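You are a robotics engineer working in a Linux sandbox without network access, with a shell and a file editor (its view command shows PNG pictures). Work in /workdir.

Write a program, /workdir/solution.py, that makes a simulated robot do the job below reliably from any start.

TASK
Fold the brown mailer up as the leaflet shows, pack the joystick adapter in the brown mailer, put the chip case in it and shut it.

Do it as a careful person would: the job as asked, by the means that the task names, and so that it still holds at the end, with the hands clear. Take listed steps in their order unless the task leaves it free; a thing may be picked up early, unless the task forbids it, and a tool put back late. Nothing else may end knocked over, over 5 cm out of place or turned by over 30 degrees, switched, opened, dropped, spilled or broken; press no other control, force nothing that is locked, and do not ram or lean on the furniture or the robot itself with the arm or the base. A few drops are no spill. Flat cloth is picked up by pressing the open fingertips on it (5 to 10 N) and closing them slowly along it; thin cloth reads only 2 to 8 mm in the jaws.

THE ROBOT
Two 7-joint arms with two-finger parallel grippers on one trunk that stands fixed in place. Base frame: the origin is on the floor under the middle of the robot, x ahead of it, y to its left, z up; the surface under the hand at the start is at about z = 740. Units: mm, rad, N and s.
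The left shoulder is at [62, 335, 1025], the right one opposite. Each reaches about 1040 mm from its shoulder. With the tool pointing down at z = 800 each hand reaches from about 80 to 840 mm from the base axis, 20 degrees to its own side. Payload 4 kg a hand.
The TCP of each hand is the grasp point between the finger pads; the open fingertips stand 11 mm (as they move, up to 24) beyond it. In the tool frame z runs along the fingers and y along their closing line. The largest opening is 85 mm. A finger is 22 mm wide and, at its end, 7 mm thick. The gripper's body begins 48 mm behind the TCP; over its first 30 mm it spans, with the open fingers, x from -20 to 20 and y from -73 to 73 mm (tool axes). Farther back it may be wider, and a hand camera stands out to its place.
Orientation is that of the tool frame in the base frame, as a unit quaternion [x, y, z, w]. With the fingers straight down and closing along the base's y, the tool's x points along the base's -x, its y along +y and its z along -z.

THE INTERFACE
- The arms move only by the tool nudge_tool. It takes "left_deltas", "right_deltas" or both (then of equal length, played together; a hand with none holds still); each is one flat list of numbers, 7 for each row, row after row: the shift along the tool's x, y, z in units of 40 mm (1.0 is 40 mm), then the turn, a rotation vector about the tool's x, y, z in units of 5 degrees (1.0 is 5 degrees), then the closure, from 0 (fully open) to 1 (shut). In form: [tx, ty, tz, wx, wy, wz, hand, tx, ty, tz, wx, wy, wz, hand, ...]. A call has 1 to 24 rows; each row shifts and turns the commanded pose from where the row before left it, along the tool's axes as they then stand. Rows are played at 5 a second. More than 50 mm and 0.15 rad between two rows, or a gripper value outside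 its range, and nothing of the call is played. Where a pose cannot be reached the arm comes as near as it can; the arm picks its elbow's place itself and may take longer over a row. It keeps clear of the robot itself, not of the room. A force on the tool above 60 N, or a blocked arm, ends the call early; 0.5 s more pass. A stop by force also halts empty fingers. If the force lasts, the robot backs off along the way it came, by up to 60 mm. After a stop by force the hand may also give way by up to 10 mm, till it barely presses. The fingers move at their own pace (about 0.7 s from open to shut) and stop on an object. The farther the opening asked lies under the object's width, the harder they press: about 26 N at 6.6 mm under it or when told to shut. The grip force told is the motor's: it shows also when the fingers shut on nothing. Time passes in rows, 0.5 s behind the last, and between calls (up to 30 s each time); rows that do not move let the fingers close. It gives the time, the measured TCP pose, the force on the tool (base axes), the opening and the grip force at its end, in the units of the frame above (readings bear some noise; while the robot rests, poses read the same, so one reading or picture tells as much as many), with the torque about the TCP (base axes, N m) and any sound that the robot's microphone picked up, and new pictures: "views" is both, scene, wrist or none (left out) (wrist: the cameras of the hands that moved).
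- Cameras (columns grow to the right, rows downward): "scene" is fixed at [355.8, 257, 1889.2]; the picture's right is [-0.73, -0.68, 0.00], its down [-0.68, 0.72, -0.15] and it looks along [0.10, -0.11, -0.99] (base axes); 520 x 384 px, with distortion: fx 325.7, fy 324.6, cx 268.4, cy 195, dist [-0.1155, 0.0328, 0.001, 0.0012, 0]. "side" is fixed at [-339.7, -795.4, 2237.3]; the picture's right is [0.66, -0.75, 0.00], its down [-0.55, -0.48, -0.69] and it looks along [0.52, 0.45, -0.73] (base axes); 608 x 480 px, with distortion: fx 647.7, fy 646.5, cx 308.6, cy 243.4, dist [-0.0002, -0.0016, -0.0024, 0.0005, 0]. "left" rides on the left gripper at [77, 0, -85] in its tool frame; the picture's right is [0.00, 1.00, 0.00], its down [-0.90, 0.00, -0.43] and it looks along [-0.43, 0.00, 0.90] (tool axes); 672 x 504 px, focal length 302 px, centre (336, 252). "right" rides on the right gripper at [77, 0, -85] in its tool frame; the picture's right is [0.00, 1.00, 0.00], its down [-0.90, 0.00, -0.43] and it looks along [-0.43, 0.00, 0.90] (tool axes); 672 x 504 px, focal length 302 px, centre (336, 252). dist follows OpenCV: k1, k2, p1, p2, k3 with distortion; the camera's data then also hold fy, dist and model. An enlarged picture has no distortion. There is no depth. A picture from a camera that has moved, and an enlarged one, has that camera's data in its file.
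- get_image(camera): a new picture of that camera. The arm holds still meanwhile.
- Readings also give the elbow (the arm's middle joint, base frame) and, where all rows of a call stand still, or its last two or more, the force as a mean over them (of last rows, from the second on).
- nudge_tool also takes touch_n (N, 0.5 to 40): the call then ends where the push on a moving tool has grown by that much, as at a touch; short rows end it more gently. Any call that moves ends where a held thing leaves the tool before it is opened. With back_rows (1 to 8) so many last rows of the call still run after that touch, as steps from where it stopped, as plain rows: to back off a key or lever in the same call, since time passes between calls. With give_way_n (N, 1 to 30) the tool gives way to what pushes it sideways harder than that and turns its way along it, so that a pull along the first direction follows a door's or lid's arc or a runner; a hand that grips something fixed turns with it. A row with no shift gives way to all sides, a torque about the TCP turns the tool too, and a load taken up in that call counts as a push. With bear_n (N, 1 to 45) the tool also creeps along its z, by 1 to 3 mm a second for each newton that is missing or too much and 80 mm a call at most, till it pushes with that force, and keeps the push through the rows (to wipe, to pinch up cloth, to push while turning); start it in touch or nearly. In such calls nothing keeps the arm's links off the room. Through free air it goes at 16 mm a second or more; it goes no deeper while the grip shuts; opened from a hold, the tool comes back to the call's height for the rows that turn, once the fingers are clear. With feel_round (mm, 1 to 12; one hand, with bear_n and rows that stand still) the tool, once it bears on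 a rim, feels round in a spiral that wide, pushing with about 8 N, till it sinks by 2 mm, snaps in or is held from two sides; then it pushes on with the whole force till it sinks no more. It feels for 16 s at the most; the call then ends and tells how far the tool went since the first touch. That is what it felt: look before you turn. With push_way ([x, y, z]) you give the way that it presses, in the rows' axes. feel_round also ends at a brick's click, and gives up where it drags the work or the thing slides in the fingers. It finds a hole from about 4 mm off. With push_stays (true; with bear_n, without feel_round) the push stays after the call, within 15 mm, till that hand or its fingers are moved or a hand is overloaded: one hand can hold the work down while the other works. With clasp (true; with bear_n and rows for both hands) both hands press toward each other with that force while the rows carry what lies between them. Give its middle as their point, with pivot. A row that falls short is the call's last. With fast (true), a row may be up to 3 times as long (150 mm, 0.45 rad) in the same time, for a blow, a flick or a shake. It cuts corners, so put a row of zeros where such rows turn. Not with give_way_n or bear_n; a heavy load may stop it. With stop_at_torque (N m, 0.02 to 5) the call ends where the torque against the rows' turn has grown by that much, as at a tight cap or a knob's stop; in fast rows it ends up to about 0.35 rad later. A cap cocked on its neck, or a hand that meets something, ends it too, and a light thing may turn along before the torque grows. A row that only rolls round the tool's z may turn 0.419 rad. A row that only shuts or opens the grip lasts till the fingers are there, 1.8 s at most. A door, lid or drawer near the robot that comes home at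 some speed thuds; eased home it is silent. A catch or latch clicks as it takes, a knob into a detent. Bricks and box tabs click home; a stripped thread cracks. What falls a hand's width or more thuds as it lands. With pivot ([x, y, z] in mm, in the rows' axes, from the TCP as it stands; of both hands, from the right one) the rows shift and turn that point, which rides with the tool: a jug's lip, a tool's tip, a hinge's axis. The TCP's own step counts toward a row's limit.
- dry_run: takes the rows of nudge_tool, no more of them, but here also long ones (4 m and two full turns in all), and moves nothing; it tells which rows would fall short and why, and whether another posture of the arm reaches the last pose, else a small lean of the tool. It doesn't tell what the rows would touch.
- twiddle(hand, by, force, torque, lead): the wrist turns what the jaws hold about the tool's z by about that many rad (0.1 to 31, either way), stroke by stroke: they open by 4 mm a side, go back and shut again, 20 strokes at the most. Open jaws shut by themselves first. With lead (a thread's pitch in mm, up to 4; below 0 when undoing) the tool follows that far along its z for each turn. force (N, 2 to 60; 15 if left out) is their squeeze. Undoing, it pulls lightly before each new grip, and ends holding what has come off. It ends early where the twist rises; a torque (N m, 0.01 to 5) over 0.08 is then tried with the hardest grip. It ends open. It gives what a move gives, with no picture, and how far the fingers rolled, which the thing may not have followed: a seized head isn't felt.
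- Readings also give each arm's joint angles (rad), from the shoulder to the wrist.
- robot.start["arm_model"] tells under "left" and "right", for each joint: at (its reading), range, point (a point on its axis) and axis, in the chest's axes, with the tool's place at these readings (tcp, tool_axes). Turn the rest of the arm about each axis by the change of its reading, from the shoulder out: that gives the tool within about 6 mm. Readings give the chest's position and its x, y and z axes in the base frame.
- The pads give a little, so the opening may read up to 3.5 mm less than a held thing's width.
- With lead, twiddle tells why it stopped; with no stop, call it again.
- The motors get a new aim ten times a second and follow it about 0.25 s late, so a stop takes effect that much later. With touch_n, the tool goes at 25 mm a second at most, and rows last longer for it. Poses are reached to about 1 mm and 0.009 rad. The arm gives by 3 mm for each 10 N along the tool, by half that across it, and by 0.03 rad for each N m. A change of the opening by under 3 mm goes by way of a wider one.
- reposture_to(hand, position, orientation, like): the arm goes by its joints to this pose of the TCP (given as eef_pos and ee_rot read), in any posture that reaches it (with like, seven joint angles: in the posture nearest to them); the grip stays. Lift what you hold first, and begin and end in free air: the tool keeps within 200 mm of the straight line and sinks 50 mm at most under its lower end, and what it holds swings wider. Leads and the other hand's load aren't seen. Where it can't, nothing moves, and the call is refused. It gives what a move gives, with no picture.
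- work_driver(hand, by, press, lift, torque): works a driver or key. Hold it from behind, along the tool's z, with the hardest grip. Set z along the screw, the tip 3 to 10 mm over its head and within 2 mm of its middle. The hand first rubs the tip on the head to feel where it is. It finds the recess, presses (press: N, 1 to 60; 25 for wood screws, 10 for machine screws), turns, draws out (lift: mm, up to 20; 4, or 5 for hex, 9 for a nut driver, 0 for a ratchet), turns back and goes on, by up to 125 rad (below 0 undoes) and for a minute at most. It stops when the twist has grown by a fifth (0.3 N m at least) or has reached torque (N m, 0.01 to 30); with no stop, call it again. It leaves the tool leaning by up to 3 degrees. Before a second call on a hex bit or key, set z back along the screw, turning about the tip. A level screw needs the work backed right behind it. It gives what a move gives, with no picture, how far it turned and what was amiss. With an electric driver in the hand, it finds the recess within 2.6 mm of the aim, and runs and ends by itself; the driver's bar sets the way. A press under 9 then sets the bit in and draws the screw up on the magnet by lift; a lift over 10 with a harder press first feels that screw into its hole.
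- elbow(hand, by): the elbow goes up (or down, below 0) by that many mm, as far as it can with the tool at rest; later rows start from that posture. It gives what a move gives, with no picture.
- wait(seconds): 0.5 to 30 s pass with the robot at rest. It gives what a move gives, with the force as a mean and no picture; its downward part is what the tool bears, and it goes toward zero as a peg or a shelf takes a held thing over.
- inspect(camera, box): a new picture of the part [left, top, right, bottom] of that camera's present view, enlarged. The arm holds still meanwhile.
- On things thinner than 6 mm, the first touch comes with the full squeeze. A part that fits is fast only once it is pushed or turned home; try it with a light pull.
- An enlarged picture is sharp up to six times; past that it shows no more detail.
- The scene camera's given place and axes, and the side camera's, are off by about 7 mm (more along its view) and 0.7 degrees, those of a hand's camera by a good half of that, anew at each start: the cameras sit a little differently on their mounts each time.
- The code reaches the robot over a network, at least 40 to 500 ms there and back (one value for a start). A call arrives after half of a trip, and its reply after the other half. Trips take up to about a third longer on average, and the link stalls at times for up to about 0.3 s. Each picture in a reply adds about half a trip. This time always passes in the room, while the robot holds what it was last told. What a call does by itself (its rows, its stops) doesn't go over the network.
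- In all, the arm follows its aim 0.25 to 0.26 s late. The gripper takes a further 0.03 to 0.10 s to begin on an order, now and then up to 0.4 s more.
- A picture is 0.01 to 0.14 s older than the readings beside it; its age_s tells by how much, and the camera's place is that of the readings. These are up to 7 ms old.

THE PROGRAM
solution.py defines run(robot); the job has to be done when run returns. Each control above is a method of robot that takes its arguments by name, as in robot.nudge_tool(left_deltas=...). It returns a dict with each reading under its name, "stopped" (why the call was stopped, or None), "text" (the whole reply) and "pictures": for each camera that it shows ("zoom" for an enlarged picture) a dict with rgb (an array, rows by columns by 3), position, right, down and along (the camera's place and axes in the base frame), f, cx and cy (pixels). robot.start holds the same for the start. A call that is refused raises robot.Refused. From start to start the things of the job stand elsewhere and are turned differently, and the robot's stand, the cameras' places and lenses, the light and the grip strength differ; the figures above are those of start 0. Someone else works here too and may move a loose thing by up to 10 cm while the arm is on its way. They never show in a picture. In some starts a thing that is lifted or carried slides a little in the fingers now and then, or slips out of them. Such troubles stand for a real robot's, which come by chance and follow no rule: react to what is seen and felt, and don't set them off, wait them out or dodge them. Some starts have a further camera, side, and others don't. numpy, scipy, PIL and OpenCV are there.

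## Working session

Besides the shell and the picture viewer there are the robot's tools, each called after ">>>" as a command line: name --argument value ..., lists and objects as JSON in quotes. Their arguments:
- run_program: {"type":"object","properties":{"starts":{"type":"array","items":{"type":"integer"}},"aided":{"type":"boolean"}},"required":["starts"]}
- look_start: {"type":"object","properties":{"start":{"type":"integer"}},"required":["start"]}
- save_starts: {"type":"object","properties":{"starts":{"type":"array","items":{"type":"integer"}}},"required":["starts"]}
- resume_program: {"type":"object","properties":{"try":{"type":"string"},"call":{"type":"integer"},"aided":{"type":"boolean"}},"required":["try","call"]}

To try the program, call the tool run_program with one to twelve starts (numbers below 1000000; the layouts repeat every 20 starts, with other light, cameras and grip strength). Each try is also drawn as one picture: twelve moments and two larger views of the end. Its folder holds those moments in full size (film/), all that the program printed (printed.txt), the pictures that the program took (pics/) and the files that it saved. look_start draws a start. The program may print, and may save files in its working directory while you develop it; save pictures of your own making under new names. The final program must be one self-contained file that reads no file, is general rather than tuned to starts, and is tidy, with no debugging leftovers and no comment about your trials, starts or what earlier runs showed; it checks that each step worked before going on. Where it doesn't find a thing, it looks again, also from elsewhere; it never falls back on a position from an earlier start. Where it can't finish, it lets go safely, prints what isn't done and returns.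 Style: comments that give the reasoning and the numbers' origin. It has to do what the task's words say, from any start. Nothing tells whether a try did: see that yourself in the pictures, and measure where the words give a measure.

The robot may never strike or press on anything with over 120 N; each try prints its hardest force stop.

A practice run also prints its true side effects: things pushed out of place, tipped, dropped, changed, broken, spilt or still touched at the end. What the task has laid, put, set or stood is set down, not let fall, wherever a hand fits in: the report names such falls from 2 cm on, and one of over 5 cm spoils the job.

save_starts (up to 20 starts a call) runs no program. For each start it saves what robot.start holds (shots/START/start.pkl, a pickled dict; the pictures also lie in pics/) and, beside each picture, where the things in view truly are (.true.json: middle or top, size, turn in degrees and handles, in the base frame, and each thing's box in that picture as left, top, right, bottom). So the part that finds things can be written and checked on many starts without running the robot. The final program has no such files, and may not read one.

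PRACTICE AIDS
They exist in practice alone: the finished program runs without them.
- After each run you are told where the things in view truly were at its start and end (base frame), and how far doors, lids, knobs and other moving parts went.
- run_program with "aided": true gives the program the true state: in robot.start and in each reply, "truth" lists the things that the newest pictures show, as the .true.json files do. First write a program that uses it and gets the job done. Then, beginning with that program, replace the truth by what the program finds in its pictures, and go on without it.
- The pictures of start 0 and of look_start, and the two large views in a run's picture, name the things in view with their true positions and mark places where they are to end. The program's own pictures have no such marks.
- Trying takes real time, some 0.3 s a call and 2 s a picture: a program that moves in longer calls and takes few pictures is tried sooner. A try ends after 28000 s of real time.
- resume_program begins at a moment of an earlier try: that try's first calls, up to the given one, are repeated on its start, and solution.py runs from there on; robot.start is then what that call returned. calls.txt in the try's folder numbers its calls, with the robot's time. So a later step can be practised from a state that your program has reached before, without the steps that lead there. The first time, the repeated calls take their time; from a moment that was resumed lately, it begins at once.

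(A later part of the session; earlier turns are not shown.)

```bash
cd /workdir && for f in dev/stage0.py dev/dbg.py dev/mk.sh dev/smoke.py dev/vis.py dev/looks.py dev/edges.py dev/geo.py dev/ik.py dev/mont.py; do echo "#### $f"; cat $f; done; ls runs | tail -20; ls runs/046_start0 | head -60
```

```text
#### dev/stage0.py
Dbg.fake=False
def true_name(k):
    if isinstance(k,str): return 'brown mailer '+{'back':'back wall','front':'front wall','lid':'lid','tuck':'tuck flap'}[k]
    return 'brown mailer '+('right ' if k[1]>0 else 'left ')+({'outer':'outer wall','top':'wall top','inner':'inner wall','wing':'lid wing'}.get(k[0]) or ('back ear' if k[2]>0 else 'front ear'))
import pickle
class TrueEyes:
    """truth-driven stand-in that stores the pictures"""
    def __init__(s,a): s.a=a; s.n=0
    def shoot(s,hands,tag,**extra):
        Dbg.T.clear(); pics={}; q=Dbg.quiet; Dbg.quiet=True
        for h in hands:
            r=s.a.robot.get_image(camera=h); p=dict(r['pictures'][h]); p['rgb']=cv2.imencode('.png',p['rgb'])[1]
            k=s.a.reply; p['tcp']=k[h+'_eef_pos']; p['rot']=k[h+'_ee_rot']; p['width']=k[h+'_width']; pics[h]=p
        if 'brown mailer' not in Dbg.T and tag!='item': s.a.robot.get_image(camera='scene')
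        Dbg.quiet=q; s.n+=1
        pickle.dump(dict(tag=tag,pics=pics,truth=dict(Dbg.T),**extra),open(f'look_{s.n:02d}_{tag}.pkl','wb'))
    def locate(s,hands,box,folds):
        s.shoot(hands,'box',prior=(box.x,box.y,box.yaw),folds=dict(folds))
        Dbg.frame=box; print(f'@{s.n} {s.a.reply["time_s"]:.0f}s {box.x:.0f},{box.y:.0f},{box.yaw:.0f}',end=''); q=Dbg.quiet; Dbg.quiet=False
        note_truth({'truth':list(Dbg.T.values())}); Dbg.quiet=q
        t=Dbg.T['brown mailer']; f=Frame(*t['centre'][:2],t['yaw'])
        if abs(wrap(f.yaw-box.yaw))<0.6: f=Frame(f.x,f.y,box.yaw)
        Dbg.frame=f
        for k,v in folds.items():
            t=Dbg.T.get(true_name(k))
            if t and abs(t['now']-v)>25 and not Dbg.fake: raise Trouble(f'{k} is at {t["now"]}')
        return f
    def find_item(s,item,hand,near=None):
        s.shoot([hand],'item',name=item.name)
        if item.name not in Dbg.T: true_frame(s.a,name=item.name)
        t=Dbg.T[item.name]; print(f'@{s.n} {item.name}',t['centre'],t['yaw']); return Frame(*t['centre'][:2],t['yaw'])
    def inside(s,hand,box,item):
        s.shoot([hand],'inside',name=item.name,prior=(box.x,box.y,box.yaw))
        if item.name in Dbg.T: print(f'@{s.n} inside',box.into(Dbg.T[item.name]['centre']))
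    def calibrate(s,box):
        for roll,h in((40,190),(-110,250)):
            s.a.move({hand:s.a.arms_transit(hand,ROOM.pose((box.x,box.y-50+sg*165,h),attitude(sg*roll),OPEN),150) for hand,sg in zip(HANDS,(1,-1))})
            box=s.locate(HANDS,box,{})
        return box
Arms.arms_transit=Arms.transit
def whole(robot,upto=9):
    a=Arms(Spy(robot)); e=TrueEyes(a)
    t=Dbg.T['brown mailer']; box=Frame(*t['centre'][:2],t['yaw']); edge=true_edge(box)
    pick(a,e,'right',CHIP_CASE)
    park(a,'right',Frame(max(edge+55,340),-365,-90))
    box=bring_blank(a,e,box,edge)
    box=e.calibrate(box)
    if upto<1: return
    box,folds=fold_long_walls(a,e,box)
    if upto<2: return
    box=fold_ends(a,e,box,folds,edge)
    if upto<3: return
    box=pack_items(a,e,box,folds)
    close_mailer(a,e,box,folds,edge)
#### dev/dbg.py

# ---- dev helpers
np.set_printoptions(precision=1,suppress=True,linewidth=200)
class Dbg: frame=ROOM; n=0; T={}; joints=False; quiet=False; both=False
def short(n): return ''.join(w[0] for w in n.split()[2:]) if n.startswith('brown mailer ') else n[:4]
def note_truth(r,show=True):
    T=r.get('truth') or []
    o=[]
    for t in T:
        Dbg.T[t['name']]=t
        if t['name']=='brown mailer': o.append(f" M{Dbg.frame.into(t['centre'])} y{wrap(t['yaw']-Dbg.frame.yaw):.1f} t{t['tilt']}")
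        if 'now' in t and abs(t['now'])>0.9:
            k=short(t['name']); k={'brown mailer left lid wing':'lW','brown mailer right lid wing':'rW'}.get(t['name'],k)
            o.append(k+f"={t['now']:.0f}")
    if show and T and not Dbg.quiet: print('    T',' '.join(sorted(o)))
class Spy:
    def __init__(s,r): s.r=r; s.start=dict(r.start); s.start.setdefault('arm_model',ARM_MODEL); s.Refused=r.Refused; note_truth(r.start,False)
    def __getattr__(s,k):
        def f(**kw):
            r=getattr(s.r,k)(**kw); Dbg.n+=1
            if k in('get_image','inspect'): Dbg.quiet or print(f'#{Dbg.n} pic',end=''); note_truth(r)
            return r
        return f
_move=Arms.move; _wait=Arms.wait
import sys
def who():
    f=sys._getframe(3)
    return f.f_code.co_name[:11]
def _report(a,hands,paths=None):
    F=Dbg.frame
    if Dbg.quiet and not a.reply['stopped']: return
    for h in hands:
        p=a.pose(h); s=''
        if paths:
            g=paths[h][-1]; s=f'd{(p.tip-g.tip)@F.axes} e{np.degrees(Rotation.from_matrix(p.axes.T@g.axes).magnitude()):.0f}'
        q=np.array(a.reply[h+'_joint angles']); lim=np.array([3.05,2.2,3.05,2.53,3.05,2.04,3.05]); near=[f'J{i+1}={q[i]:.2f}' for i in range(7) if abs(q[i])>lim[i]-0.2 or (i==3 and q[i]<0.3)]
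        print(f"#{Dbg.n} {who()} {a.reply['time_s']:.0f}s {h[0]} {F.into(p.tip)} {s} F{a.force(h)@F.axes} w{p.width:.1f}",*near,f"ey{a.reply[h+'_elbow'][1]:.0f}",(' '.join(f'{x:.2f}' for x in q) if Dbg.joints else ''),(a.reply['stopped'] or '')[:70],a.reply.get('heard',''))
def move(a,paths,step=40,**kw):
    ok=_move(a,paths,step,**kw); _report(a,list(paths),paths)
    if Dbg.both and not Dbg.quiet and len(paths)==1: h=OTHER[list(paths)[0]]; print('      holder',Dbg.frame.into(a.pose(h).tip),a.force(h)@Dbg.frame.axes)
    if kw.get('views'): note_truth(a.reply)
    return ok
def wait(a,t): _wait(a,t); _report(a,HANDS)
Arms.move=move; Arms.wait=wait
def peek(a,cam='side'):
    return a.robot.get_image(camera=cam)
def true_frame(a,cam='scene',name='brown mailer'):
    Dbg.T.pop(name,None)
    for c in (cam,'side','left','right'):
        peek(a,c)
        if name in Dbg.T: break
    t=Dbg.T[name]; f=Frame(t['centre'][0],t['centre'][1],t['yaw'])
    if name=='brown mailer': Dbg.frame=f
    return f
def variant(a,opts):
    t=Dbg.T['brown mailer']['centre']; L=list(EDGES); k=min(range(20),key=lambda i:np.hypot(L[i][0]-t[0],L[i][1]-t[1]))
    v=opts.get(k,list(opts.values())[0]); print('variant',v); return v
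def quiet(q): Dbg.quiet=q
ARM_MODEL={'left': {'at': [0.59481, 0.55536, 1.00932, 1.44374, -0.47037, 1.39871, -2.71626], 'range': [[-3.05433, 3.05433], [-2.19911, 2.19911], [-3.05433, 3.05433], [0.03491, 2.53073], [-3.05433, 3.05433], [-2.04204, 2.04204], [-3.05433, 3.05433]], 'point': [[60.0, 330.0, -128.4], [63.0, 334.5, 0.0], [158.5, 277.6, 178.8], [252.2, 210.0, 354.7], [441.2, 289.4, 316.3], [536.3, 332.3, 298.2], [536.5, 332.1, 130.7]], 'axis': [[0.0, 0.0, -1.0], [0.5603, 0.8283, 0.0], [0.4367, -0.2954, 0.8497], [-0.2974, 0.844, 0.4463], [0.8975, 0.4065, -0.1707], [-0.4126, 0.9109, -0.0002], [0.0006, 0.0, -1.0]], 'slides': [False, False, False, False, False, False, False], 'tcp': [536.6, 332.1, -11.3], 'tool_axes': [[-1.0, 0.0, -0.0006], [0.0, 1.0, 0.0], [0.0006, 0.0, -1.0]]}, 'right': {'at': [0.19321, 0.59498, -0.48398, 1.19398, 0.26721, 1.41354, 2.49512], 'range': [[-3.05433, 3.05433], [-2.19911, 2.19911], [-3.05433, 3.05433], [0.03491, 2.53073], [-3.05433, 3.05433], [-2.04204, 2.04204], [-3.05433, 3.05433]], 'point': [[60.0, -330.0, -128.4], [61.0, -335.3, 0.0], [178.0, -318.9, 174.2], [290.2, -291.2, 350.1], [451.0, -162.1, 319.1], [534.4, -98.9, 302.5], [534.4, -98.8, 135.1]], 'axis': [[0.0, 0.0, 1.0], [-0.192, 0.9814, 0.0], [-0.5501, -0.1076, -0.8281], [-0.548, 0.7948, 0.2608], [-0.7883, -0.595, 0.1566], [-0.6024, 0.7982, -0.0001], [-0.0001, 0.0, 1.0]], 'slides': [False, False, False, False, False, False, False], 'tcp': [534.4, -98.8, -7.0], 'tool_axes': [[-1.0, 0.0, -0.0001], [0.0, 1.0, 0.0], [0.0001, 0.0, -1.0]]}}
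_log=open('log.txt','w',buffering=1); say=print
def print(*a,**k): say(*a,**k,file=_log)
#### dev/mk.sh
#!/bin/sh
# usage: dev/mk.sh  < run-function   -> solution.py = src + dbg + stdin
cd /workdir; cat src/*.py dev/dbg.py dev/edges.py dev/stage0.py > solution.py; cat >> solution.py; python3 -m py_compile solution.py
#### dev/smoke.py
# kinematic fake robot: catches crashes and over-long rows
import sys,os,pickle,json,glob,numpy as np,runpy
from scipy.spatial.transform import Rotation as R
n=int(sys.argv[1]) if len(sys.argv)>1 else 0
S=pickle.load(open(f'/workdir/shots/{n}/start.pkl','rb'))
T={t['name']:t for f in glob.glob(f'/workdir/shots/{n}/pics/*.true.json') for t in json.load(open(f))['things']}
os.makedirs('/workdir/tmp/smoke',exist_ok=True); os.chdir('/workdir/tmp/smoke')
G={}; exec(compile(open('/workdir/solution.py').read(),'solution.py','exec'),G)
class Fake:
    Refused=KeyError
    def __init__(s): s.start=dict(S,truth=list(T.values())); s.r={k:v for k,v in s.start.items() if k not in('pictures','arm_model')}; s.r['stopped']=None; s.calls=0
    def nudge_tool(s,**kw):
        s.calls+=1; L=[len(kw[k]) for k in kw if k.endswith('deltas')]; assert len(set(L))==1 and 7<=L[0]<=168,L
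        for h in('left','right'):
            if h+'_deltas' not in kw: continue
            p=np.array(s.r[h+'_eef_pos'],float); A=R.from_quat(s.r[h+'_ee_rot'])
            for row in np.reshape(kw[h+'_deltas'],(-1,7)):
                assert np.linalg.norm(row[:3])*40<=50 and np.radians(np.linalg.norm(row[3:6])*5)<=0.15 and 0<=row[6]<=1,row
                p=p+A.apply(row[:3]*40); A=A*R.from_rotvec(np.radians(row[3:6]*5)); w=85*(1-row[6])
                q=list(s.r[h+'_joint angles']); q[6]+=np.radians(row[5]*5)*(-1 if h=='right' else 1); s.r[h+'_joint angles']=q
            f=sys._getframe(); names=[]
            while f: names.append(f.f_code.co_name); f=f.f_back
            if w<1: w=40 if 'pick' in names else w
            s.r[h+'_eef_pos']=p.tolist(); s.r[h+'_ee_rot']=A.as_quat().tolist(); s.r[h+'_width']=w
        s.r['time_s']+=L[0]/35+0.8; s.r['heard']='click, click'
        return dict(s.r)
    def wait(s,seconds): s.r['time_s']+=seconds; return dict(s.r)
    def reposture_to(s,**kw): return dict(s.r)
    def get_image(s,camera): return dict(pictures={camera:S['pictures'].get(camera,S['pictures']['scene'])},truth=list(T.values()),text='',stopped=None)
if 'TrueEyes' in G:
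    G['Dbg'].fake=True
    old=G['TrueEyes'].locate
    def locate(s,hands,box,folds,*a,**k): T['brown mailer'].update(centre=[box.x,box.y,741],yaw=box.yaw); return old(s,hands,box,folds,*a,**k)
    G['TrueEyes'].locate=locate
f=Fake(); G['run'](f); print('ok',f.calls,'calls',round(f.r['time_s']),'s')
#### dev/vis.py
import sys,json,time; sys.path.insert(0,'/workdir/dev')
from looks import *
for _f in sorted(glob.glob('/workdir/src/*.py')): exec(compile(open(_f).read(),_f,'exec'))
np.set_printoptions(precision=1,suppress=True,linewidth=200)
def true_name(k):
    if isinstance(k,str): return 'brown mailer '+{'back':'back wall','front':'front wall','lid':'lid','tuck':'tuck flap'}[k]
    return 'brown mailer '+('right ' if k[1]>0 else 'left ')+({'outer':'outer wall','top':'wall top','inner':'inner wall','wing':'lid wing'}.get(k[0]) or ('back ear' if k[2]>0 else 'front ear'))
def hand_pose(tcp,rot,w):
    A=Rotation.from_quat(rot).as_matrix(); w=min(max(w,0),85); return Pose(np.array(tcp)+A[:,2]*tip_reach(w),A,w)
def pics(d):
    G=d.get('grippers') or {h:(p['tcp'],p['rot'],p['width']) for h,p in d['pics'].items()}
    G={h:hand_pose(*g) for h,g in G.items()}; o=[]
    for h,p in d['pics'].items(): q=Picture(h,p,G); q.rgb=p['rgb']; o.append(q)
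    return o
def truth(d,base=None):
    t=d['truth']['brown mailer']; F=dict(d.get('folds',{}))
    for k in list(PANELS)[1:]:
        if true_name(k) in d['truth']: F[k]=d['truth'][true_name(k)]['now']
    return Mailer(*t['centre'][:2],t['yaw'],F)
def show(p,box,reach=6):
    im=p.rgb.copy(); im[~p.shown]=im[~p.shown]//2+np.array([0,0,60],np.uint8)
    pts=np.concatenate([l for l,_ in box.rims()]).reshape(-1,3)
    m=p.cover([l for l,_ in box.rims()]).astype(np.uint8); c,_=cv2.findContours(m,cv2.RETR_LIST,cv2.CHAIN_APPROX_NONE); cv2.drawContours(im,c,-1,(255,0,0),1)
    i,o,q,n=p.outline(box,reach)
    for x in q: cv2.circle(im,(int(round(x[0])),int(round(x[1]))),1,(0,255,0),-1)
    return im
def shot(n):
    s=pickle.load(open(f'/workdir/shots/{n}/start.pkl','rb'))
    T={t['name']:t for f in glob.glob(f'/workdir/shots/{n}/pics/*.true.json') for t in json.load(open(f))['things']}
    return dict(pics=s['pictures'],truth=T,grippers={h:(s[h+'_eef_pos'],s[h+'_ee_rot'],s[h+'_width']) for h in HANDS})
def fake(pose,others={},hand='left'):
    A=pose.axes; d=dict(position=pose.tcp+A@vec(77,0,-85),right=A@vec(0,1,0),down=A@vec(-.903,0,-.4295),along=A@vec(-.4295,0,.903),f=302.3,cx=336,cy=252,rgb=np.full((504,672,3),170,np.uint8))
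    p=Picture(hand,d,{hand:pose,**others}); p.rgb=d['rgb']; return p
def paint(p,box):
    rgb=np.full((504,672,3),(200,196,185),np.uint8); R=box.rims()
    for l,_ in sorted(R,key=lambda r:-np.linalg.norm(r[0].mean((0,1))-p.position)):
        m=p.cover([l]); rgb[m]=(170,140,103); c,_=cv2.findContours(m.astype('u1'),cv2.RETR_LIST,cv2.CHAIN_APPROX_NONE); cv2.drawContours(rgb,c,-1,(150,123,90),1)
    return rgb
def info(pose,box,others,H):
    p=fake(pose,others); rgb=paint(p,box); A=pose.axes
    p=Picture('left',dict(position=p.position,right=p.axes[0],down=p.axes[1],along=p.axes[2],f=302.3,cx=336,cy=252,rgb=rgb),{'left':pose,**others}); p.rgb=rgb
    i,o,q,n=p.outline(box,3)
    f=lambda b:(p.project(np.concatenate([l for l,_ in b.rims()]).reshape(-1,3)[i])*o).sum(1)
    J=[f(Mailer(box.x+1,box.y,box.yaw,box.folds)),f(Mailer(box.x,box.y+1,box.yaw,box.folds)),f(Mailer(box.x,box.y,box.yaw+1,box.folds))]+[f(box.folded({k:box.folds[k]+1})) for k in H]
    J=(np.array(J)-f(box)).T; C=np.linalg.inv(J.T@J/4+np.diag(1/np.r_[30,30,10,[10]*len(H)]**2.))
    return p,np.sqrt(np.diag(C))
#### dev/looks.py
import pickle,glob,cv2,numpy as np
def load(f):
    d=pickle.load(open(f,'rb'))
    for p in d['pics'].values(): p['rgb']=cv2.imdecode(p['rgb'],1)
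    d['file']=f
    return d
def looks(pat): return [load(f) for f in sorted(glob.glob(pat))]
def sheet(ims,labels,cols,w,out='tmp/m.png'):
    h=int(w*ims[0].shape[0]/ims[0].shape[1]); rows=-(-len(ims)//cols); S=np.zeros((rows*h,cols*w,3),np.uint8)
    for i,(im,l) in enumerate(zip(ims,labels)):
        t=cv2.resize(im,(w,h),interpolation=cv2.INTER_AREA)[:,:,::-1].copy(); cv2.putText(t,str(l),(3,14),0,0.45,(0,0,255),1)
        S[i//cols*h:(i//cols+1)*h,i%cols*w:(i%cols+1)*w]=t
    cv2.imwrite(out,S)
#### dev/edges.py
EDGES={(528, 219): 365, (513, 129): 315, (605, 67): 365, (477, 174): 315, (507, 218): 315, (583, 62): 265, (546, 13): 365, (513, 213): 365, (577, 237): 415, (403, 192): 215, (453, 212): 265, (563, 175): 415, (478, 192): 315, (469, 41): 215, (530, 235): 315, (380, 136): 215, (478, 65): 315, (551, 73): 315, (516, 124): 315, (461, 148): 265}
def true_edge(box): return EDGES[min(EDGES,key=lambda k:np.hypot(k[0]-box.x,k[1]-box.y))]
#### dev/geo.py
# offline clearance model.  usage: exec after solution-like sources;  all in the mailer frame (use Frame(0,0,0))
import glob,itertools
for _f in sorted(glob.glob('/workdir/src/*.py')): exec(open(_f).read())
np.set_printoptions(precision=1,suppress=True,linewidth=200)
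B=Frame(0,0,0)
def _box(x0,x1,y0,y1,z0,z1,d=3.5):
    g=[np.linspace(a,b,max(2,int(abs(b-a)/d)+1)) for a,b in((x0,x1),(y0,y1),(z0,z1))]
    I=np.stack(np.meshgrid(*[np.arange(len(a)) for a in g],indexing='ij'),-1).reshape(-1,3)
    s=np.any((I==0)|(I==[len(a)-1 for a in g]),1); I=I[s]
    return np.stack([g[k][I[:,k]] for k in range(3)],1)
def _link(p,q,hx,r):
    return np.array([(x,p[0]+(q[0]-p[0])*s+r*cos(a),p[1]+(q[1]-p[1])*s+r*sin(a)) for s in np.linspace(0,1,14) for x in(-hx,0,hx) for a in range(0,360,60)])
_fixed={'palm':_box(-20,20,-38,38,-100,-48,6),'cyl':np.array([(37.5*cos(a),37.5*sin(a),z) for a in range(0,360,12) for z in range(-85,-330,-8)]),
 'bbox':_box(-53,-30,-22,22,-121,-82,6),'cam':_box(64,97,-18,18,-115,-81,6),'white':_box(35,76,-46,46,-168,-135,7)}
def gripper(p):
    w=p.width/2; r=tip_reach(p.width); P=dict(_fixed)
    for s in(1,-1):
        m=vec(1,s,1); n='+' if s>0 else '-'
        P['pad'+n]=_box(-11,11,w,w+7.5,r-38,r,2.5)*m
        P['back'+n]=_box(-7.5,7.5,w+7.5,w+14,r-45,r-5)*m
        P['knuck'+n]=np.vstack([_link((w+7,r-44),(w+26,r-50),13,6.5),_link((w+26,r-50),(57+7*w/42.5,-63-24*w/42.5),13,6.5)])*m
        P['ilink'+n]=_link((w+7,r-44),(12.7,-78),19,6)*m
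    return {k:p.tcp+v@p.axes.T-B.origin for k,v in P.items()}
def _rot(o,ax,a):
    T=np.eye(4); T[:3,:3]=turn(ax,a); T[:3,3]=vec(*o,1.5)-T[:3,:3]@vec(*o,1.5); return T
def panels(**A):
    """angles: f,b,lid,t, and per side (prefix r=+u, l=-u): fe,be,o,top,i,w"""
    g=lambda k:A.get(k,0); X=(1,0,0); Y=(0,1,0)
    Tf=_rot((0,-56.5),X,-g('f')); Tb=_rot((0,56.5),X,g('b')); Tl=Tb@_rot((0,117.5),X,g('lid')); Tt=Tl@_rot((0,227),X,g('t'))
    R=lambda a,b,c,d:[(a,c),(b,c),(b,d),(a,d)]
    P={'floor':(np.eye(4),R(-93,93,-56.5,56.5)),'f':(Tf,R(-90,90,-116.5,-56.5)),'b':(Tb,R(-90,90,56.5,117.5)),'lid':(Tl,R(-82,82,117.5,227)),
       't':(Tt,[(-77,227),(77,227),(77,265),(72,277),(60,282),(-60,282),(-72,277),(-77,265)])}
    for s,n in((1,'r'),(-1,'l')):
        H=lambda u,k:_rot((s*u,0),Y,-s*A.get(n+k,g(k))); m=lambda L,t=1:[(s*u,t*v) for u,v in L]
        ear=[(90,60),(141.5,60),(141.5,100),(113,115),(90,115)]
        To=H(93.3,'o'); Tp=To@H(154.5,'top')
        P[n+'fe']=(Tf@H(90,'fe'),m(ear,-1)); P[n+'be']=(Tb@H(90,'be'),m(ear)); P[n+'o']=(To,m(R(93.3,154.5,-57.5,57.5))); P[n+'top']=(Tp,m(R(154.5,161,-54,54)))
        P[n+'i']=(Tp@H(161,'i'),m([(161,-54),(219,-51),(221,-39),(221,39),(219,51),(161,54)]))
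        P[n+'w']=(Tl@H(82,'w'),m([(82,120),(107,135),(124,151),(133.5,167),(133.5,203),(82,220)]))
    return P
def _pdist(Q,T,poly):
    q=(Q-T[:3,3])@T[:3,:3]; a=np.array(poly,float); b=np.roll(a,-1,0); e=b-a; d=q[:,None,:2]-a
    t=np.clip((d*e).sum(2)/(e*e).sum(1),0,1); h=np.linalg.norm(d-t[...,None]*e,axis=2).min(1)
    c=e[:,0]*d[...,1]-e[:,1]*d[...,0]; ins=(c>=0).all(1)|(c<=0).all(1); z=np.abs(q[:,2]-1.5)-1.5
    return np.where(ins,z,np.hypot(h,np.maximum(z,0)))
def clear(p,P,lim=6,skip=()):
    G=gripper(p); o=[]
    for k,Q in G.items():
        if Q[:,2].min()<lim: o.append((Q[:,2].min(),k+':table'))
        for n,(T,poly) in P.items():
            if n in skip: continue
            d=_pdist(Q,T,poly).min()
            if d<lim: o.append((d,k+':'+n))
    return ' '.join(f'{k}={d:.0f}' for d,k in sorted(o))
def apart(p,q):
    from scipy.spatial import cKDTree
    G,H=gripper(p),gripper(q); names=[k for k,v in H.items() for _ in v]; t=cKDTree(np.vstack(list(H.values())))
    best=min((lambda d,i:(d.min(),k+'/'+names[i[d.argmin()]]))(*t.query(Q)) for k,Q in G.items())
    return f'{best[1]}={best[0]:.0f}'
def draw(scenes,views=((0,0),(90,0),(0,90)),S=1.3,c=(0,0,90),size=(420,360)):
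    """scenes: list of (panels,[poses]); views: (azimuth of picture-right, elevation)"""
    rows=[]
    for P,poses in scenes:
        row=[]
        for az,el in views:
            im=np.full((size[1],size[0],3),255,'u1'); r=vec(cos(az),sin(az),0); up=vec(-sin(az)*sin(el),cos(az)*sin(el),cos(el))
            pr=lambda Q:np.stack([size[0]/2+S*(Q-c)@r,size[1]/2-S*(Q-c)@up],-1).round().astype(int)
            for p,col in zip(poses,((200,80,0),(0,140,0))):
                for Q in gripper(p).values():
                    h=cv2.convexHull(pr(Q)); cv2.polylines(im,[h],True,col,1)
            for T,poly in P.values():
                cv2.polylines(im,[pr(np.array([(u,v,1.5) for u,v in poly])@T[:3,:3].T+T[:3,3])],True,(0,0,220),1)
            cv2.rectangle(im,(0,0),size,(0,0,0)); row.append(im)
        rows.append(np.hstack(row))
    cv2.imwrite('/workdir/tmp/m.png',np.vstack(rows))
#### dev/ik.py
# offline IK with elbow offset (exec after geo.py)
import pickle
AM=pickle.load(open('/workdir/shots/16/start.pkl','rb'))['arm_model']; CH=vec(0,0,1025)
def fk(hand,q):
    m=AM[hand]; side=1 if hand=='left' else -1
    axes,shift,J=np.eye(3),np.zeros(3),[]
    for p,ax,a,at in zip(m['point'],m['axis'],q,m['at']):
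        J.append(axes@p+shift+CH); st=turn(ax,np.degrees(a-at)); axes,shift=axes@st,shift+axes@(p-st@p)
    ac=np.cross(J[5]-J[1],UP)*side
    return axes@m['tcp']+shift+CH, axes@np.array(m['tool_axes']).T, J, (J[3]-J[1])@ac/np.linalg.norm(ac)
def ik(hand,p,inward=0,q0=None):
    q0=np.array(q0 if q0 is not None else [0.4,0.6,0.05,1.6,0.05,1.0,0.0])
    def e(q):
        t,A,J,o=fk(hand,q); return np.r_[t-p.tcp,300*Rotation.from_matrix(A.T@p.axes).as_rotvec(),0.2*(o-inward)]
    r=least_squares(e,q0,max_nfev=80); J=fk(hand,r.x)[2]
    return r.x,f"q {' '.join(f'{x:.2f}' for x in r.x)} err {np.linalg.norm(r.fun[:6]):.0f} elbow {J[3].round()} wrist {J[5].round()}"
#### dev/mont.py
import sys,cv2,numpy as np,os
def mont(files,out,cols=3,w=520,rot=False,gain=1.0):
    ims=[]
    for f in files:
        im=cv2.imread(f)
        if rot: im=im[::-1,::-1]
        im=cv2.resize(im,(w,int(w*0.75)),interpolation=cv2.INTER_AREA)
        im=np.clip(im*gain,0,255).astype(np.uint8)
        cv2.putText(im,os.path.basename(f)[:-4],(3,14),0,0.45,(0,0,255),1)
        ims.append(im)
    while len(ims)%cols: ims.append(ims[0]*0)
    cv2.imwrite(out,np.vstack([np.hstack(ims[r:r+cols]) for r in range(0,len(ims),cols)]))
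if __name__=='__main__':
    import argparse
    p=argparse.ArgumentParser(); p.add_argument('files',nargs='+'); p.add_argument('-o',default='/workdir/tmp/m.png'); p.add_argument('-c',type=int,default=3); p.add_argument('-w',type=int,default=520); p.add_argument('-r',action='store_true'); p.add_argument('-g',type=float,default=1.0)
    a=p.parse_args(); mont(a.files,a.o,a.c,a.w,a.r,a.g)
030_start16
031_start16
032_start16
033_start16
034_start16
035_start16
036_start16
037_start16
038_start16
039_start16
040_start16
041_start16
042_start16
043_start16
044_start16
046_start0
046_start11
046_start13
046_start5
046_start9
calls.txt
film
film.png
log.txt
look_01_item.pkl
look_02_item.pkl
look_03_box.pkl
look_04_box.pkl
look_05_box.pkl
look_06_box.pkl
look_07_box.pkl
look_08_box.pkl
look_09_box.pkl
look_10_box.pkl
look_11_box.pkl
look_12_box.pkl
look_13_box.pkl
look_14_box.pkl
look_15_box.pkl
look_16_box.pkl
look_17_box.pkl
look_18_item.pkl
look_19_item.pkl
look_20_inside.pkl
look_21_box.pkl
look_22_item.pkl
look_23_item.pkl
look_24_item.pkl
look_25_item.pkl
look_26_item.pkl
look_27_item.pkl
look_28_item.pkl
look_29_item.pkl
look_30_item.pkl
pics
printed.txt
solution.py
```

```bash
cd /workdir && wc -l runs/046_start*/log.txt && cut -c1-190 runs/046_start5/log.txt | head -150
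```

```text
  177 runs/046_start0/log.txt
   70 runs/046_start11/log.txt
   93 runs/046_start13/log.txt
  195 runs/046_start5/log.txt
  201 runs/046_start9/log.txt
  736 total
@1 chip case [329.0, -197.0, 748.0] 6.0
#2 pick 4s r [ 328.9 -196.1   56.8] d[-0.1  0.9 -1.4] e0 F[0.3 0.4 0.1] w70.4 ey-305   
@2 chip case [329.0, -197.0, 748.0] 6.0
#4 pick 9s r [ 329.3 -196.5   62.5] d[0.3 0.5 2. ] e0 F[-0.5 -0.6  0.2] w38.1 ey-315   
#5 park 13s r [ 340.2 -366.6   16.2] d[ 0.2 -1.6  1.7] e0 F[-0.6  0.  -0.7] w38.1 J4=2.38 ey-357   
#6 set_down 15s r [ 340.7 -365.3    7.6] d[ 0.7 -0.3  7.1] e0 F[-0.2 -1.  -0.5] w38.1 J4=2.39 ey-359  stopped in row 7 (right hand): the force on the tool changed by as muc 
#7 set_down 18s r [ 341.8 -365.6   94.6] d[ 1.1 -0.4 -0.7] e0 F[ 0.1 -0.4  0.2] w54.9 ey-348   
#8 slide_blank 21s l [567.9 192.9  93.1] d[-0.3 -1.3  0.2] e0 F[ 0.4 -0.3  0. ] w85.0 ey313   
#8 slide_blank 21s r [596.5 -70.7  91.5] d[-1.2 -0.5 -1.4] e0 F[-0.4 -0.7 -0.4] w85.0 ey-234   
@3 26s 583,62,-228    T  M[0. 0. 1.] y0.0 t0
#14 play 36s l [160.6 173.1 175.4] d[ 1.5 -1.4  2.5] e0 F[-0.3 -0.6 -0.3] w85.0 ey170   
#14 play 36s r [-89.6 118.2 173.7] d[-0.2  0.2  0.8] e1 F[ 0.3  0.2 -0.4] w85.0 ey-215   
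@4 36s 451,-10,-180    T  M[-0. -1.  2.] y0.0 t0
#17 calibrate 42s l [  -1.5 -114.1  188.9] d[-1.5  0.9 -1.1] e0 F[-0.3 -0.3 -0.3] w85.0 ey46   
#17 calibrate 42s r [  0.3 214.8 189.7] d[ 0.3 -0.2 -0.3] e0 F[-0.1  0.2 -0.4] w85.0 ey-232   
@5 42s 451,-9,-180    T  M[0. 0. 2.] y0.0 t0
#20 calibrate 48s l [   1.5 -114.   250.5] d[1.5 1.  0.5] e0 F[ 0.7  0.2 -0.4] w85.0 ey182   
#20 calibrate 48s r [  0.1 216.3 248.5] d[ 0.1  1.3 -1.5] e0 F[-0.7 -0.4 -1.3] w85.0 ey-297   
@6 48s 451,-9,-180    T  M[0. 0. 2.] y0.0 t0
#24 fold_back_w 57s l [ -1.7 165.3   7.9] d[-1.7  0.3  9.4] e1 F[ 3.3 -2.8 12.5] w0.2 ey-11   
#24 fold_back_w 57s r [  0.1 264.4  32.3] d[ 0.1 -1.6  2.3] e0 F[-0.8  0.1  0.3] w40.0 ey-261   
#25 press 58s l [ -1.8 165.3   7.9] d[-1.8  0.3 15.6] e1 F[ 5.4 -5.6 21.1] w0.2 ey-8   
#26 press 60s l [ -1.8 165.3   7.8] d[-1.8  0.3 18.2] e1 F[ 7.4 -7.  26.3] w0.2 ey-10   
#27 kink_flap 62s r [ -0.1 267.6   2.5] d[-0.1  1.4  1.6] e0 F[1.2 2.6 7.9] w40.5 ey-270   
#28 kink_flap 65s r [ -0.7 261.2   2.5] d[-0.7 -4.9  1.6] e1 F[2.5 9.7 8.2] w41.5 ey-257   
#29 kink_flap 68s r [ -0.5 254.7  28.8] d[1.  5.6 0.3] e0 F[0.  9.9 1.4] w41.4 ey-258   
#30 kink_flap 69s r [ -0.5 274.3  30.4] d[-0.5 -3.8 -0.5] e1 F[0.2 0.2 0.4] w40.0 ey-282   
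#31 fold_back_w 71s l [ -2.3 164.4  25.3] d[-2.3 -0.6  0.8] e0 F[ 0.   0.5 -0.7] w0.2 ey-3   
#31 fold_back_w 71s r [  0.6 272.9  42.6] d[0.6 0.1 1.4] e0 F[0.1 0.3 0.3] w60.5 ey-461   
#32 fold_back_w 74s l [ -0.1 -35.1   7.9] d[-0.1 -0.1  9.4] e0 F[ 4.  -2.9 16.6] w0.2 ey55   
#32 fold_back_w 74s r [  0.2 273.   41.1] d[ 0.2  0.2 -0.2] e0 F[-0.3  0.  -0.6] w60.5 ey-467   
#33 press 76s l [ -0.2 -35.    7.9] d[-0.2 -0.  14. ] e1 F[ 4.2 -4.  25.6] w0.2 ey56   
#34 fold_back_w 79s r [  1.7 213.9 103.3] d[ 1.7  0.8 -0.7] e0 F[ 0.6  1.2 -0.5] w60.5 ey-418   
#35 fold_back_w 83s r [ -4.6 -42.  180.6] d[-4.6  0.3  1.3] e0 F[0.3 0.1 1.5] w35.8 ey-110   
#36 fold_back_w 86s r [  2.4 223.4 190.4] d[ 2.4 -0.1 -0.6] e0 F[-0.2 -0.3 -0.3] w35.5 ey-418   
#37 crease_back 89s r [ -0.2 210.6 127.4] d[-0.2  0.   0.6] e0 F[-0.9 -0.1 -0.1] w0.2 ey-367   
#39 crease_back 96s r [ 0.7 21.3 28.5] d[0.7 3.8 4.5] e1 F[ 2.3  8.2 11.6] w0.2 ey-225   
#40 set_crease 98s r [ 0.4 18.  23.4] d[0.4 4.1 6.1] e1 F[ 5.2 11.9 17.9] w0.2 ey-220   
#41 set_crease 110s l [ -1.  -35.2   7.8]  F[ 2.9 -3.7 24.7] w0.2 ey61   
#41 set_crease 110s r [-0.  17.1 22.6]  F[ 4.3  9.4 15.4] w0.2 ey-218   
#42 crease_back 113s r [-0.7 93.1 46.6] d[-0.7  0.4  0.1] e1 F[-1.   0.4  0.1] w0.2 ey-263   
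#43 fold_long_w 117s l [ -11.4 -149.9  171.6] d[0.6 0.1 1.6] e0 F[ 0.4 -0.1  0.4] w40.2 ey152   
#43 fold_long_w 117s r [  0.5 123.3 246.9] d[1.2 0.2 0.4] e0 F[-0.5  1.  -0.9] w0.2 ey-295   
@7 117s 451,-9,-180    T  M[-1.  0.  1.] y0.0 t0 bw=90 fw=1 l=-11 lbe=-28 rbe=-28 tf=7
#45 fold_front_ 119s l [ -12.3 -126.2   38.2] d[-0.3  0.3 -1.8] e0 F[-0.1  0.1 -0.1] w40.2 ey76   
#48 fold_front_ 129s r [ 3.1 -7.4 29.1] d[-1.9 -2.4 -0.9] e0 F[-0.5  0.4 -0.5] w0.2 ey-70   
#49 fold_front_ 131s r [ 6.3 15.   4.5] d[1.3 1.  8.4] e1 F[ 3.8  3.1 16.9] w0.2 ey-67   
#50 press 133s r [ 6.4 15.   4.5] d[ 1.4  1.  12.8] e1 F[ 6.3  3.1 24.9] w0.2 ey-65   
#51 kink_flap 134s l [ -11.9 -100.8    2.8] d[ 0.1 -0.1  1.9] e0 F[ 2.3 -1.1  3. ] w40.2 ey106   
#52 kink_flap 138s l [-13.1 -96.2   2.4] d[-1.1  4.5  1.5] e1 F[ 2.  -9.5  7.1] w41.4 ey95   
#53 kink_flap 141s l [-13.3 -87.8  32.8] d[ 0.3 -4.5  1.1] e1 F[ -0.8 -10.2   0.9] w41.2 ey108   
#54 kink_flap 142s l [ -11.9 -109.9   32.2] d[0.1 2.7 1.3] e1 F[0.2 0.2 0.5] w39.8 ey124   
#55 fold_front_ 145s l [-11.6 -80.6  42.7] d[ 0.4 -1.3 -2. ] e0 F[-0.9 -4.3 -2.5] w40.5 ey322   
#56 fold_front_ 149s l [-11.7 -12.6  34.9] d[ 0.3 -6.1  0.9] e1 F[  0.7 -12.4   8.3] w27.4 ey284   
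#57 set_crease 151s l [-12.1 -12.   30.1] d[-0.1 -7.6  0.2] e1 F[  2.1 -14.1   7.5] w28.0 ey283   
#58 set_crease 164s l [-12.5 -11.   30.1]  F[  1.1 -12.9   6.9] w28.0 ey283   
#58 set_crease 164s r [ 5.  15.8  4.6]  F[ 4.5  4.6 25.3] w0.2 ey-65   
#59 fold_front_ 167s l [-10.3 -86.   96.1] d[ 1.7  1.  -0.6] e0 F[-0.5  0.5 -0.3] w26.5 ey323   
#60 fold_long_w 169s l [ -12.7 -150.2  168.9] d[-1.7 -0.2 -1.1] e0 F[-0.1 -0.5  0.3] w40.5 ey238   
#60 fold_long_w 169s r [ 6.3 -8.1 83.6] d[1.3 2.9 1.9] e0 F[-0.7  0.  -0.6] w0.2 ey-118   
@8 169s 452,-9,-180    T  M[-1.  1.  1.] y0.0 t0 bw=83 fw=88 l=-11 lbe=-28 lfe=-16 rbe=-28 rfe=-16 tf=7
#62 fold_ends 170s l [ -26.  -219.3  129.9] d[ 1.   0.7 -0.1] e0 F[0.9 0.2 0.9] w0.0 ey273   
#63 take_wall 174s r [-46.4 -58.3  80. ] d[-1.4 -1.8  0. ] e0 F[-0.5  0.3  0.3] w34.1 ey-148   
#64 take_wall 177s r [-43.3 -57.5  28. ] d[ 1.7 -1.  -0. ] e0 F[ 0.3 -0.1  0.2] w2.8 ey-144   
#65 carry 182s r [-84.2  95.2  27.1] d[-0.7  0.2 -0.9] e0 F[-0.5 -0.2  2.2] w2.8 ey-169   
#66 watch 183s l [ -98.8 -142.6  129.2] d[-1.8 -2.6 -0.8] e0 F[-0.  -0.1  0.3] w0.0 ey228   
@9 183s 480,-60,90    T  M[-2. -1.  2.] y0.0 t0 bw=81 fw=90 l=-11 lbe=-28 lfe=-16 rfe=-16
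#68 fold_ear 186s l [162.  106.   45.4] d[-3.   0.1  1.4] e0 F[0.6 0.2 0.6] w0.0 ey428   
#69 fold_ear 192s l [54.1 38.1 18.9] d[-0.  -0.4 -1.1] e0 F[ 0.1 -1.   0.3] w0.0 ey374   
#70 fold_ear 194s l [174.7  23.9  44.9] d[-0.   0.9 -1. ] e0 F[-0.3  1.  -0.6] w0.0 ey417   
#71 fold_ear 196s l [ 160.6 -106.3   61.1] d[ 0.9 -3.1  1.1] e0 F[ 0.3 -0.6  0.1] w0.0 ey321   
#72 fold_ear 202s l [ 58.3 -32.8  29.3] d[-0.4  1.7 -0.7] e0 F[0.2 0.7 0. ] w0.0 ey279   
#73 fold_ear 204s l [172.6 -28.7  60.9] d[-1.7 -0.9  0.9] e0 F[-0.2 -0.1  0. ] w0.0 ey341   
#74 watch 206s l [190.9 -68.9 130. ] d[ 0.9  1.1 -0. ] e0 F[-0.7  0.3 -0.7] w0.0 ey265   
@10 206s 481,-62,90    T  M[0. 0. 2.] y0.0 t0 bw=78 fw=90 l=-11 lbe=-26 lfe=-16 rbe=87 rfe=87
#76 let_go 211s r [-191.4  -69.9  130.6] d[-1.4  0.1  0.6] e0 F[-1.  -0.9 -0.4] w0.2 ey-419   
#77 take_wall 215s l [ 45.9 -56.7  79.9] d[ 0.9 -0.2 -0.1] e0 F[-0.7 -0.1 -0.4] w34.2 ey54   
#78 take_wall 218s l [ 45.5 -58.   27.4] d[ 0.5 -1.5 -0.6] e0 F[ 0.4 -0.3 -0. ] w3.0 ey41   
#79 carry 220s l [ 96.2 -55.1  28.5] d[-0.8  0.4  0.5] e0 F[-0.2 -0.2 -0.3] w3.0 ey63   
#80 watch 221s r [-136.7  -66.9  129.2] d[ 1.3  2.1 -0.8] e0 F[ 0.2 -0.7  0. ] w0.2 ey-388   
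@11 221s 480,-10,90    T  M[-2. -0.  2.] y0.0 t1 bw=78 fw=89 l=-11 lfe=-16 rW=1 rbe=87 rfe=86
#83 fold_ear 227s r [-166.1  106.    45.1] d[-1.1  0.1  1.1] e0 F[ 0.2  0.4 -0.4] w0.2 ey-515   
#84 fold_ear 232s r [-53.5  37.9  19.9] d[ 0.7 -0.6 -0.1] e0 F[ 0.3 -0.4  0.1] w0.2 ey-458   
#85 fold_ear 234s r [-175.1   23.7   44.6] d[-0.4  0.7 -1.2] e0 F[ 0.2 -0.4 -0.6] w0.2 ey-494   
#86 fold_ear 237s r [-158.1 -103.6   59.9] d[ 1.6 -0.5 -0.1] e1 F[-0.2  0.5  0.5] w0.2 ey-392   
#87 fold_ear 243s r [-60.6 -34.1  28.8] d[-2.   0.4 -1.2] e0 F[-0.6  0.8 -0.2] w0.2 ey-360   
#88 fold_ear 246s r [-173.5  -28.1   59.7] d[ 0.8 -0.4 -0.3] e0 F[-0.7 -0.  -0.7] w0.2 ey-413   
#89 right_back_ 250s r [-174.1   85.2  128. ] d[0.9 0.2 0. ] e0 F[-0.9  0.2  0.8] w0.2 ey-453   
#90 watch 252s r [-189.7  -68.4  129.6] d[ 0.3  1.6 -0.4] e1 F[-0.6 -0.6  0.7] w0.2 ey-345   
@12 252s 480,-12,90    T  M[1. 0. 2.] y0.0 t1 bw=91 fw=89 l=-6 lW=1 lbe=86 lfe=87 rW=1 rbe=87 rfe=86
#92 roll_side 254s r [-220.9   -2.5   41.6] d[-2.6 -2.5 -1.1] e0 F[-0.7  0.8  0.6] w50.6 ey-508   
#92 roll_side 254s l [ 47.  -56.5  37.2] d[0.3 0.  0.1] e0 F[-0.2  0.6 -0.3] w3.0 ey79   
#93 roll_side 257s r [-179.7   -0.5   40.3] d[-0.1 -0.5  0.6] e0 F[ 0.1  0.2 -0.6] w50.6 ey-496   
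#94 roll_side 261s r [-31.1   0.9  65. ] d[-0.   0.9  0.9] e0 F[0.7 0.8 1.8] w29.8 ey-295   
#94 roll_side 261s l [ 45.  -55.9  27.1] d[ 0.   0.6 -0.9] e0 F[-0.2  1.3 -0.5] w3.0 ey64   
#95 roll_side 265s r [-149.     0.3  136. ] d[ 0.9  0.3 -0.2] e0 F[ 0.7 -0.2  0.3] w29.8 ey-460   
#96 roll_side 270s r [-69.   -0.8  52.5] d[ 0.3 -0.8  0.5] e1 F[-0.2 -1.6  0.6] w58.0 ey-299   
#97 roll_side 272s r [-81.1   0.5  31.1] d[-0.1  0.5  0.1] e0 F[0.9 0.3 3.4] w29.2 ey-155   
#98 roll_side 274s r [-84.    0.9  31.1] d[ 0.   0.9 -1.1] e0 F[ 0.3 -0.2 -1. ] w25.0 ey-135   
#99 roll_side 276s r [-86.2  -0.2  34.2] d[-0.2 -0.2  1.2] e2 F[-1.3  1.   2.9] w17.7 ey-148   
#100 roll_side 278s r [-89.    0.3  33.3] d[-1.   0.3 -1.7] e2 F[ 0.7  0.7 -1.4] w12.9 ey-216   
#101 roll_side 280s r [-90.   -0.5  32.7] d[ 0.  -0.5 -0.3] e1 F[-1.6  1.2 -1.3] w9.3 ey-171   
#102 roll_side 283s r [-89.3  -1.9  23. ] d[ 0.7 -1.9 11. ] e1 F[-4.6  3.6 17.4] w9.3 ey-165   click, click
#103 roll_side 285s r [-89.    0.6  97.9] d[1.  0.6 2.9] e1 F[-0.   0.3 -0.1] w29.6 ey-180   
#104 watch 287s r [-190.9  -70.6  129.1] d[-0.9 -0.6 -0.9] e0 F[ 0.6 -0.4 -0.3] w0.0 ey-309   
@13 287s 480,-11,90    T  M[-1.  1.  2.] y0.0 t0 bw=88 fw=90 l=-7 lfe=90 liw=99 low=90 lwt=80 rW=1 rbe=86 rfe=86
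#106 let_go 292s l [190.6 -70.4 129.8] d[ 0.6 -0.4 -0.2] e0 F[-0.1  0.1  0.6] w0.1 ey290   
#107 take_wall 296s r [-46.2 -55.9  80.7] d[-1.2  0.6  0.7] e0 F[ 0.4  0.6 -0.4] w34.1 ey-91   
#108 take_wall 299s r [-43.7 -55.8  27.3] d[ 1.3  0.7 -0.7] e0 F[-0.2 -0.1 -0.2] w2.9 ey-81   
#109 carry 302s r [-163.1  -58.5   28.2] d[-0.1 -1.   0.2] e0 F[ 1.3 -0.2 -0.8] w2.9 ey-141   
#110 watch 304s l [ 71.9 -69.6 129.6] d[-0.1  1.4 -0.4] e0 F[ 1.3 -0.4 -0.8] w0.1 ey231   
@14 304s 480,-130,90    T  M[-1. -1.  3.] y0.0 t1 bw=88 fw=90 l=-7 lW=1 lbe=90 lfe=90 liw=99 low=90 lwt=80 rbe=86 rfe=86
#113 roll_side 308s l [219.1  -1.   42.6] d[ 0.8 -1.  -0.1] e0 F[-0.6 -1.4  0.3] w49.5 ey402   
#113 roll_side 308s r [-47.2 -56.7  31.2] d[-0.  -0.2 -0.4] e1 F[ 0.1  0.5 -2. ] w2.9 ey-163   
#114 roll_side 311s l [179.2   1.4  39.6] d[-0.4  1.4 -0.1] e0 F[ 1.6 -0.3 -0.1] w49.5 ey380   
#115 roll_side 315s l [29.7 -0.2 64. ] d[-1.3 -0.2 -0.1] e0 F[ 0.6 -0.1  2.6] w30.4 ey176   
#115 roll_side 315s r [-45.  -56.4  27.5] d[-0.   0.1 -0.5] e0 F[ 0.4  0.4 -1.9] w2.9 ey-142   
#116 roll_side 318s l [149.    0.2 135.7] d[-1.   0.2 -0.4] e0 F[-1.3  0.3 -0.4] w30.4 ey362   
#117 roll_side 323s l [67.7 -0.4 52.4] d[-1.6 -0.4  0.4] e0 F[0.5 0.5 0.4] w57.7 ey168   
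#118 roll_side 325s l [81.  -0.9 32.7] d[-0.1 -0.9  1.6] e0 F[-0.4 -1.   3.1] w27.5 ey61   
#119 roll_side 326s l [84.6 -0.2 32.1] d[ 0.5 -0.2 -0. ] e0 F[-3.2 -0.4  0.1] w25.7 ey49   
#120 roll_side 328s l [85.6 -0.8 35.2] d[-0.4 -0.8  2.2] e2 F[-0.   0.8  4.2] w16.8 ey53   
#121 roll_side 330s l [89.1  0.8 34.2] d[ 1.1  0.8 -0.8] e2 F[-4.  -1.4  2.3] w13.1 ey106   
#122 roll_side 332s l [90.5  0.5 33.5] d[0.5 0.5 0.5] e0 F[-1.4  0.3  3.2] w9.4 ey66   
#123 roll_side 335s l [90.2 -2.  22.2] d[ 0.2 -2.  10.2] e0 F[ 1.1  2.7 18.2] w9.4 ey63   click, click
#124 roll_side 338s l [90.5 -0.2 95.4] d[ 0.5 -0.2  0.4] e0 F[ 0.8  0.4 -0.1] w29.7 ey79   
#125 watch 340s l [189.4 -70.1 129.9] d[-0.6 -0.1 -0.1] e0 F[ 0.3  0.1 -0.2] w0.0 ey214   
@15 340s 481,-131,90    T  M[0. 0. 2.] y0.0 t0 bw=87 fw=90 l=-8 lbe=90 lfe=90 liw=99 low=90 lwt=80 rfe=90 riw=98 row=90 rwt=81
#127 let_go 345s r [-191.4  -69.2  129.5] d[-1.4  0.8 -0.5] e0 F[ 0.6 -0.3 -1.4] w0.0 ey-372   
@16 joystick adapter [564.0, 288.0, 748.0] 157.0
#129 pick 350s l [419.7 -82.1  58.4] d[0.7 0.9 0.2] e0 F[ 0.7 -0.1  0.5] w70.0 ey315   
@17 joystick adapter [564.0, 288.0, 748.0] 157.0
#131 pick 355s l [418.8 -81.9  61.7] d[-0.2  1.1  1.2] e0 F[-0.2 -0.1 -1.1] w41.9 ey310   
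#133 pack 363s l [30.2  1.8 16.9] d[ 0.6 -0.2  0.4] e0 F[-0.2  0.4 -0.9] w41.9 ey15   
#134 set_down 365s l [29.8  1.3 11.2] d[ 0.1 -0.7  7.7] e0 F[0.6 0.5 1.1] w41.9 ey13  stopped in row 8 (left hand): the force on the tool changed by as much 
#135 set_down 368s l [25.2  1.9 96.3] d[ 1.4  0.6 -0.5] e0 F[ 0.1  0.5 -0.5] w46.9 ey33   
#136 pack 369s l [ 38.6 -25.3 103.4] d[-0.8 -0.3  0.4] e0 F[ 0.3  0.1 -0.1] w46.9 ey41   
@18 inside [31.  2. 11.]
#138 watch 372s l [189.5 -69.  129.7] d[-0.5  1.  -0.3] e0 F[ 0.6 -0.6 -0.2] w0.0 ey200   
@19 372s 481,-131,90    T  M[-1. -0.  1.] y0.0 t0 lW=1 lbe=90 lfe=90 liw=99 low=90 lwt=80 rW=1 rbe=90 rfe=90 riw=98 row=90 rwt=81
@20 chip case [342.0, -365.0, 748.0] -90.0
#141 pick 375s r [-232.9  138.6   57.5] d[ 0.1 -0.4 -0.7] e0 F[ 0.4 -0.5  0.1] w70.6 J4=2.35 ey-330   
@21 chip case [342.0, -365.0, 748.0] -90.0
#143 pick 380s r [-232.2  139.5   64.1] d[0.8 0.5 3.6] e0 F[-0.1  0.7 -0.3] w38.1 J4=2.34 ey-332   
#144 pack 385s r [-30.3   2.6  16. ] d[-0.7  0.6 -0.4] e0 F[ 0.2  0.  -0.7] w38.1 ey-178   
#145 set_down 387s r [-29.9   2.   12.1] d[-0.3 -0.   8.7] e0 F[ 1.5 -0.2  1.1] w38.1 ey-178  stopped in row 7 (right hand): the force on the tool changed by as muc 
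#146 set_down 390s r [-22.6   1.9  96.9] d[ 1.4 -0.1 -0.6] e0 F[0.4 0.8 0.4] w42.8 ey-196   
#147 pack 391s r [-40.4 -25.2 102.4] d[-0.9 -0.2  0. ] e0 F[ 0.7 -0.7  0.6] w42.8 ey-205   
@22 inside [-30.   2.  11.]
#149 watch 394s r [-188.7  -70.7  131.1] d[ 1.3 -0.7  1.1] e1 F[0.8 0.  0.5] w0.0 ey-375   
```

```bash
cd /workdir && ls shots/4/pics && python3 dev/mont.py shots/{0,1,2,3,4,5,6,7,8,9,10,11}/pics/*scene.png -c 4 -w 480 && cat tmp/t7.py
```

```text
000_left.json
000_left.png
000_left.true.json
000_right.json
000_right.png
000_right.true.json
000_scene.json
000_scene.png
000_scene.true.json
000_side.json
000_side.png
000_side.true.json
exec(open('/workdir/dev/vis.py').read()); exec(open('/workdir/dev/edges.py').read())
ims=[];lab=[];E={}
for n in range(20):
    d=shot(n); P=pics(d); T=truth(d); M={}; b,g=fit_mailer(P,T,mounts=M); e=find_edge([p for p in P if p.camera!='side']); E[(int(T.x),int(T.y))]=int(round((e-15)/50)*50+15)
    t=d['truth']['joystick adapter']; o=[]
    for p in P:
        L=p.from_above(p.light*p.shown); r=(GRID_X>e+30)&(GRID_X<e+400); c=(GRID_Y>440)&(GRID_Y<720)
        A=L[r][:,c]; A=np.where(A>0.2,A,np.nan); prof=np.nan_to_num(np.nanmedian(A,0),nan=0); ridge=np.r_[[0]*6,np.minimum(prof[:-12],prof[12:])-prof[6:-6],[0]*6]*(prof>0)
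        if ridge.max()>0.04: o.append((p.camera[:2],int(GRID_Y[c][ridge.argmax()])))
    print(n,t['centre'][:2],t['yaw'],'wall',o)
    if n in(7,12,3,10): p=[p for p in P if p.camera=='left'][0]; ims.append(p.rgb); lab.append(n)
sheet(ims,lab,4,480)
open('dev/edges.py','w').write(f"EDGES={E}\ndef true_edge(box): return EDGES[min(EDGES,key=lambda k:np.hypot(k[0]-box.x,k[1]-box.y))]\n")
```

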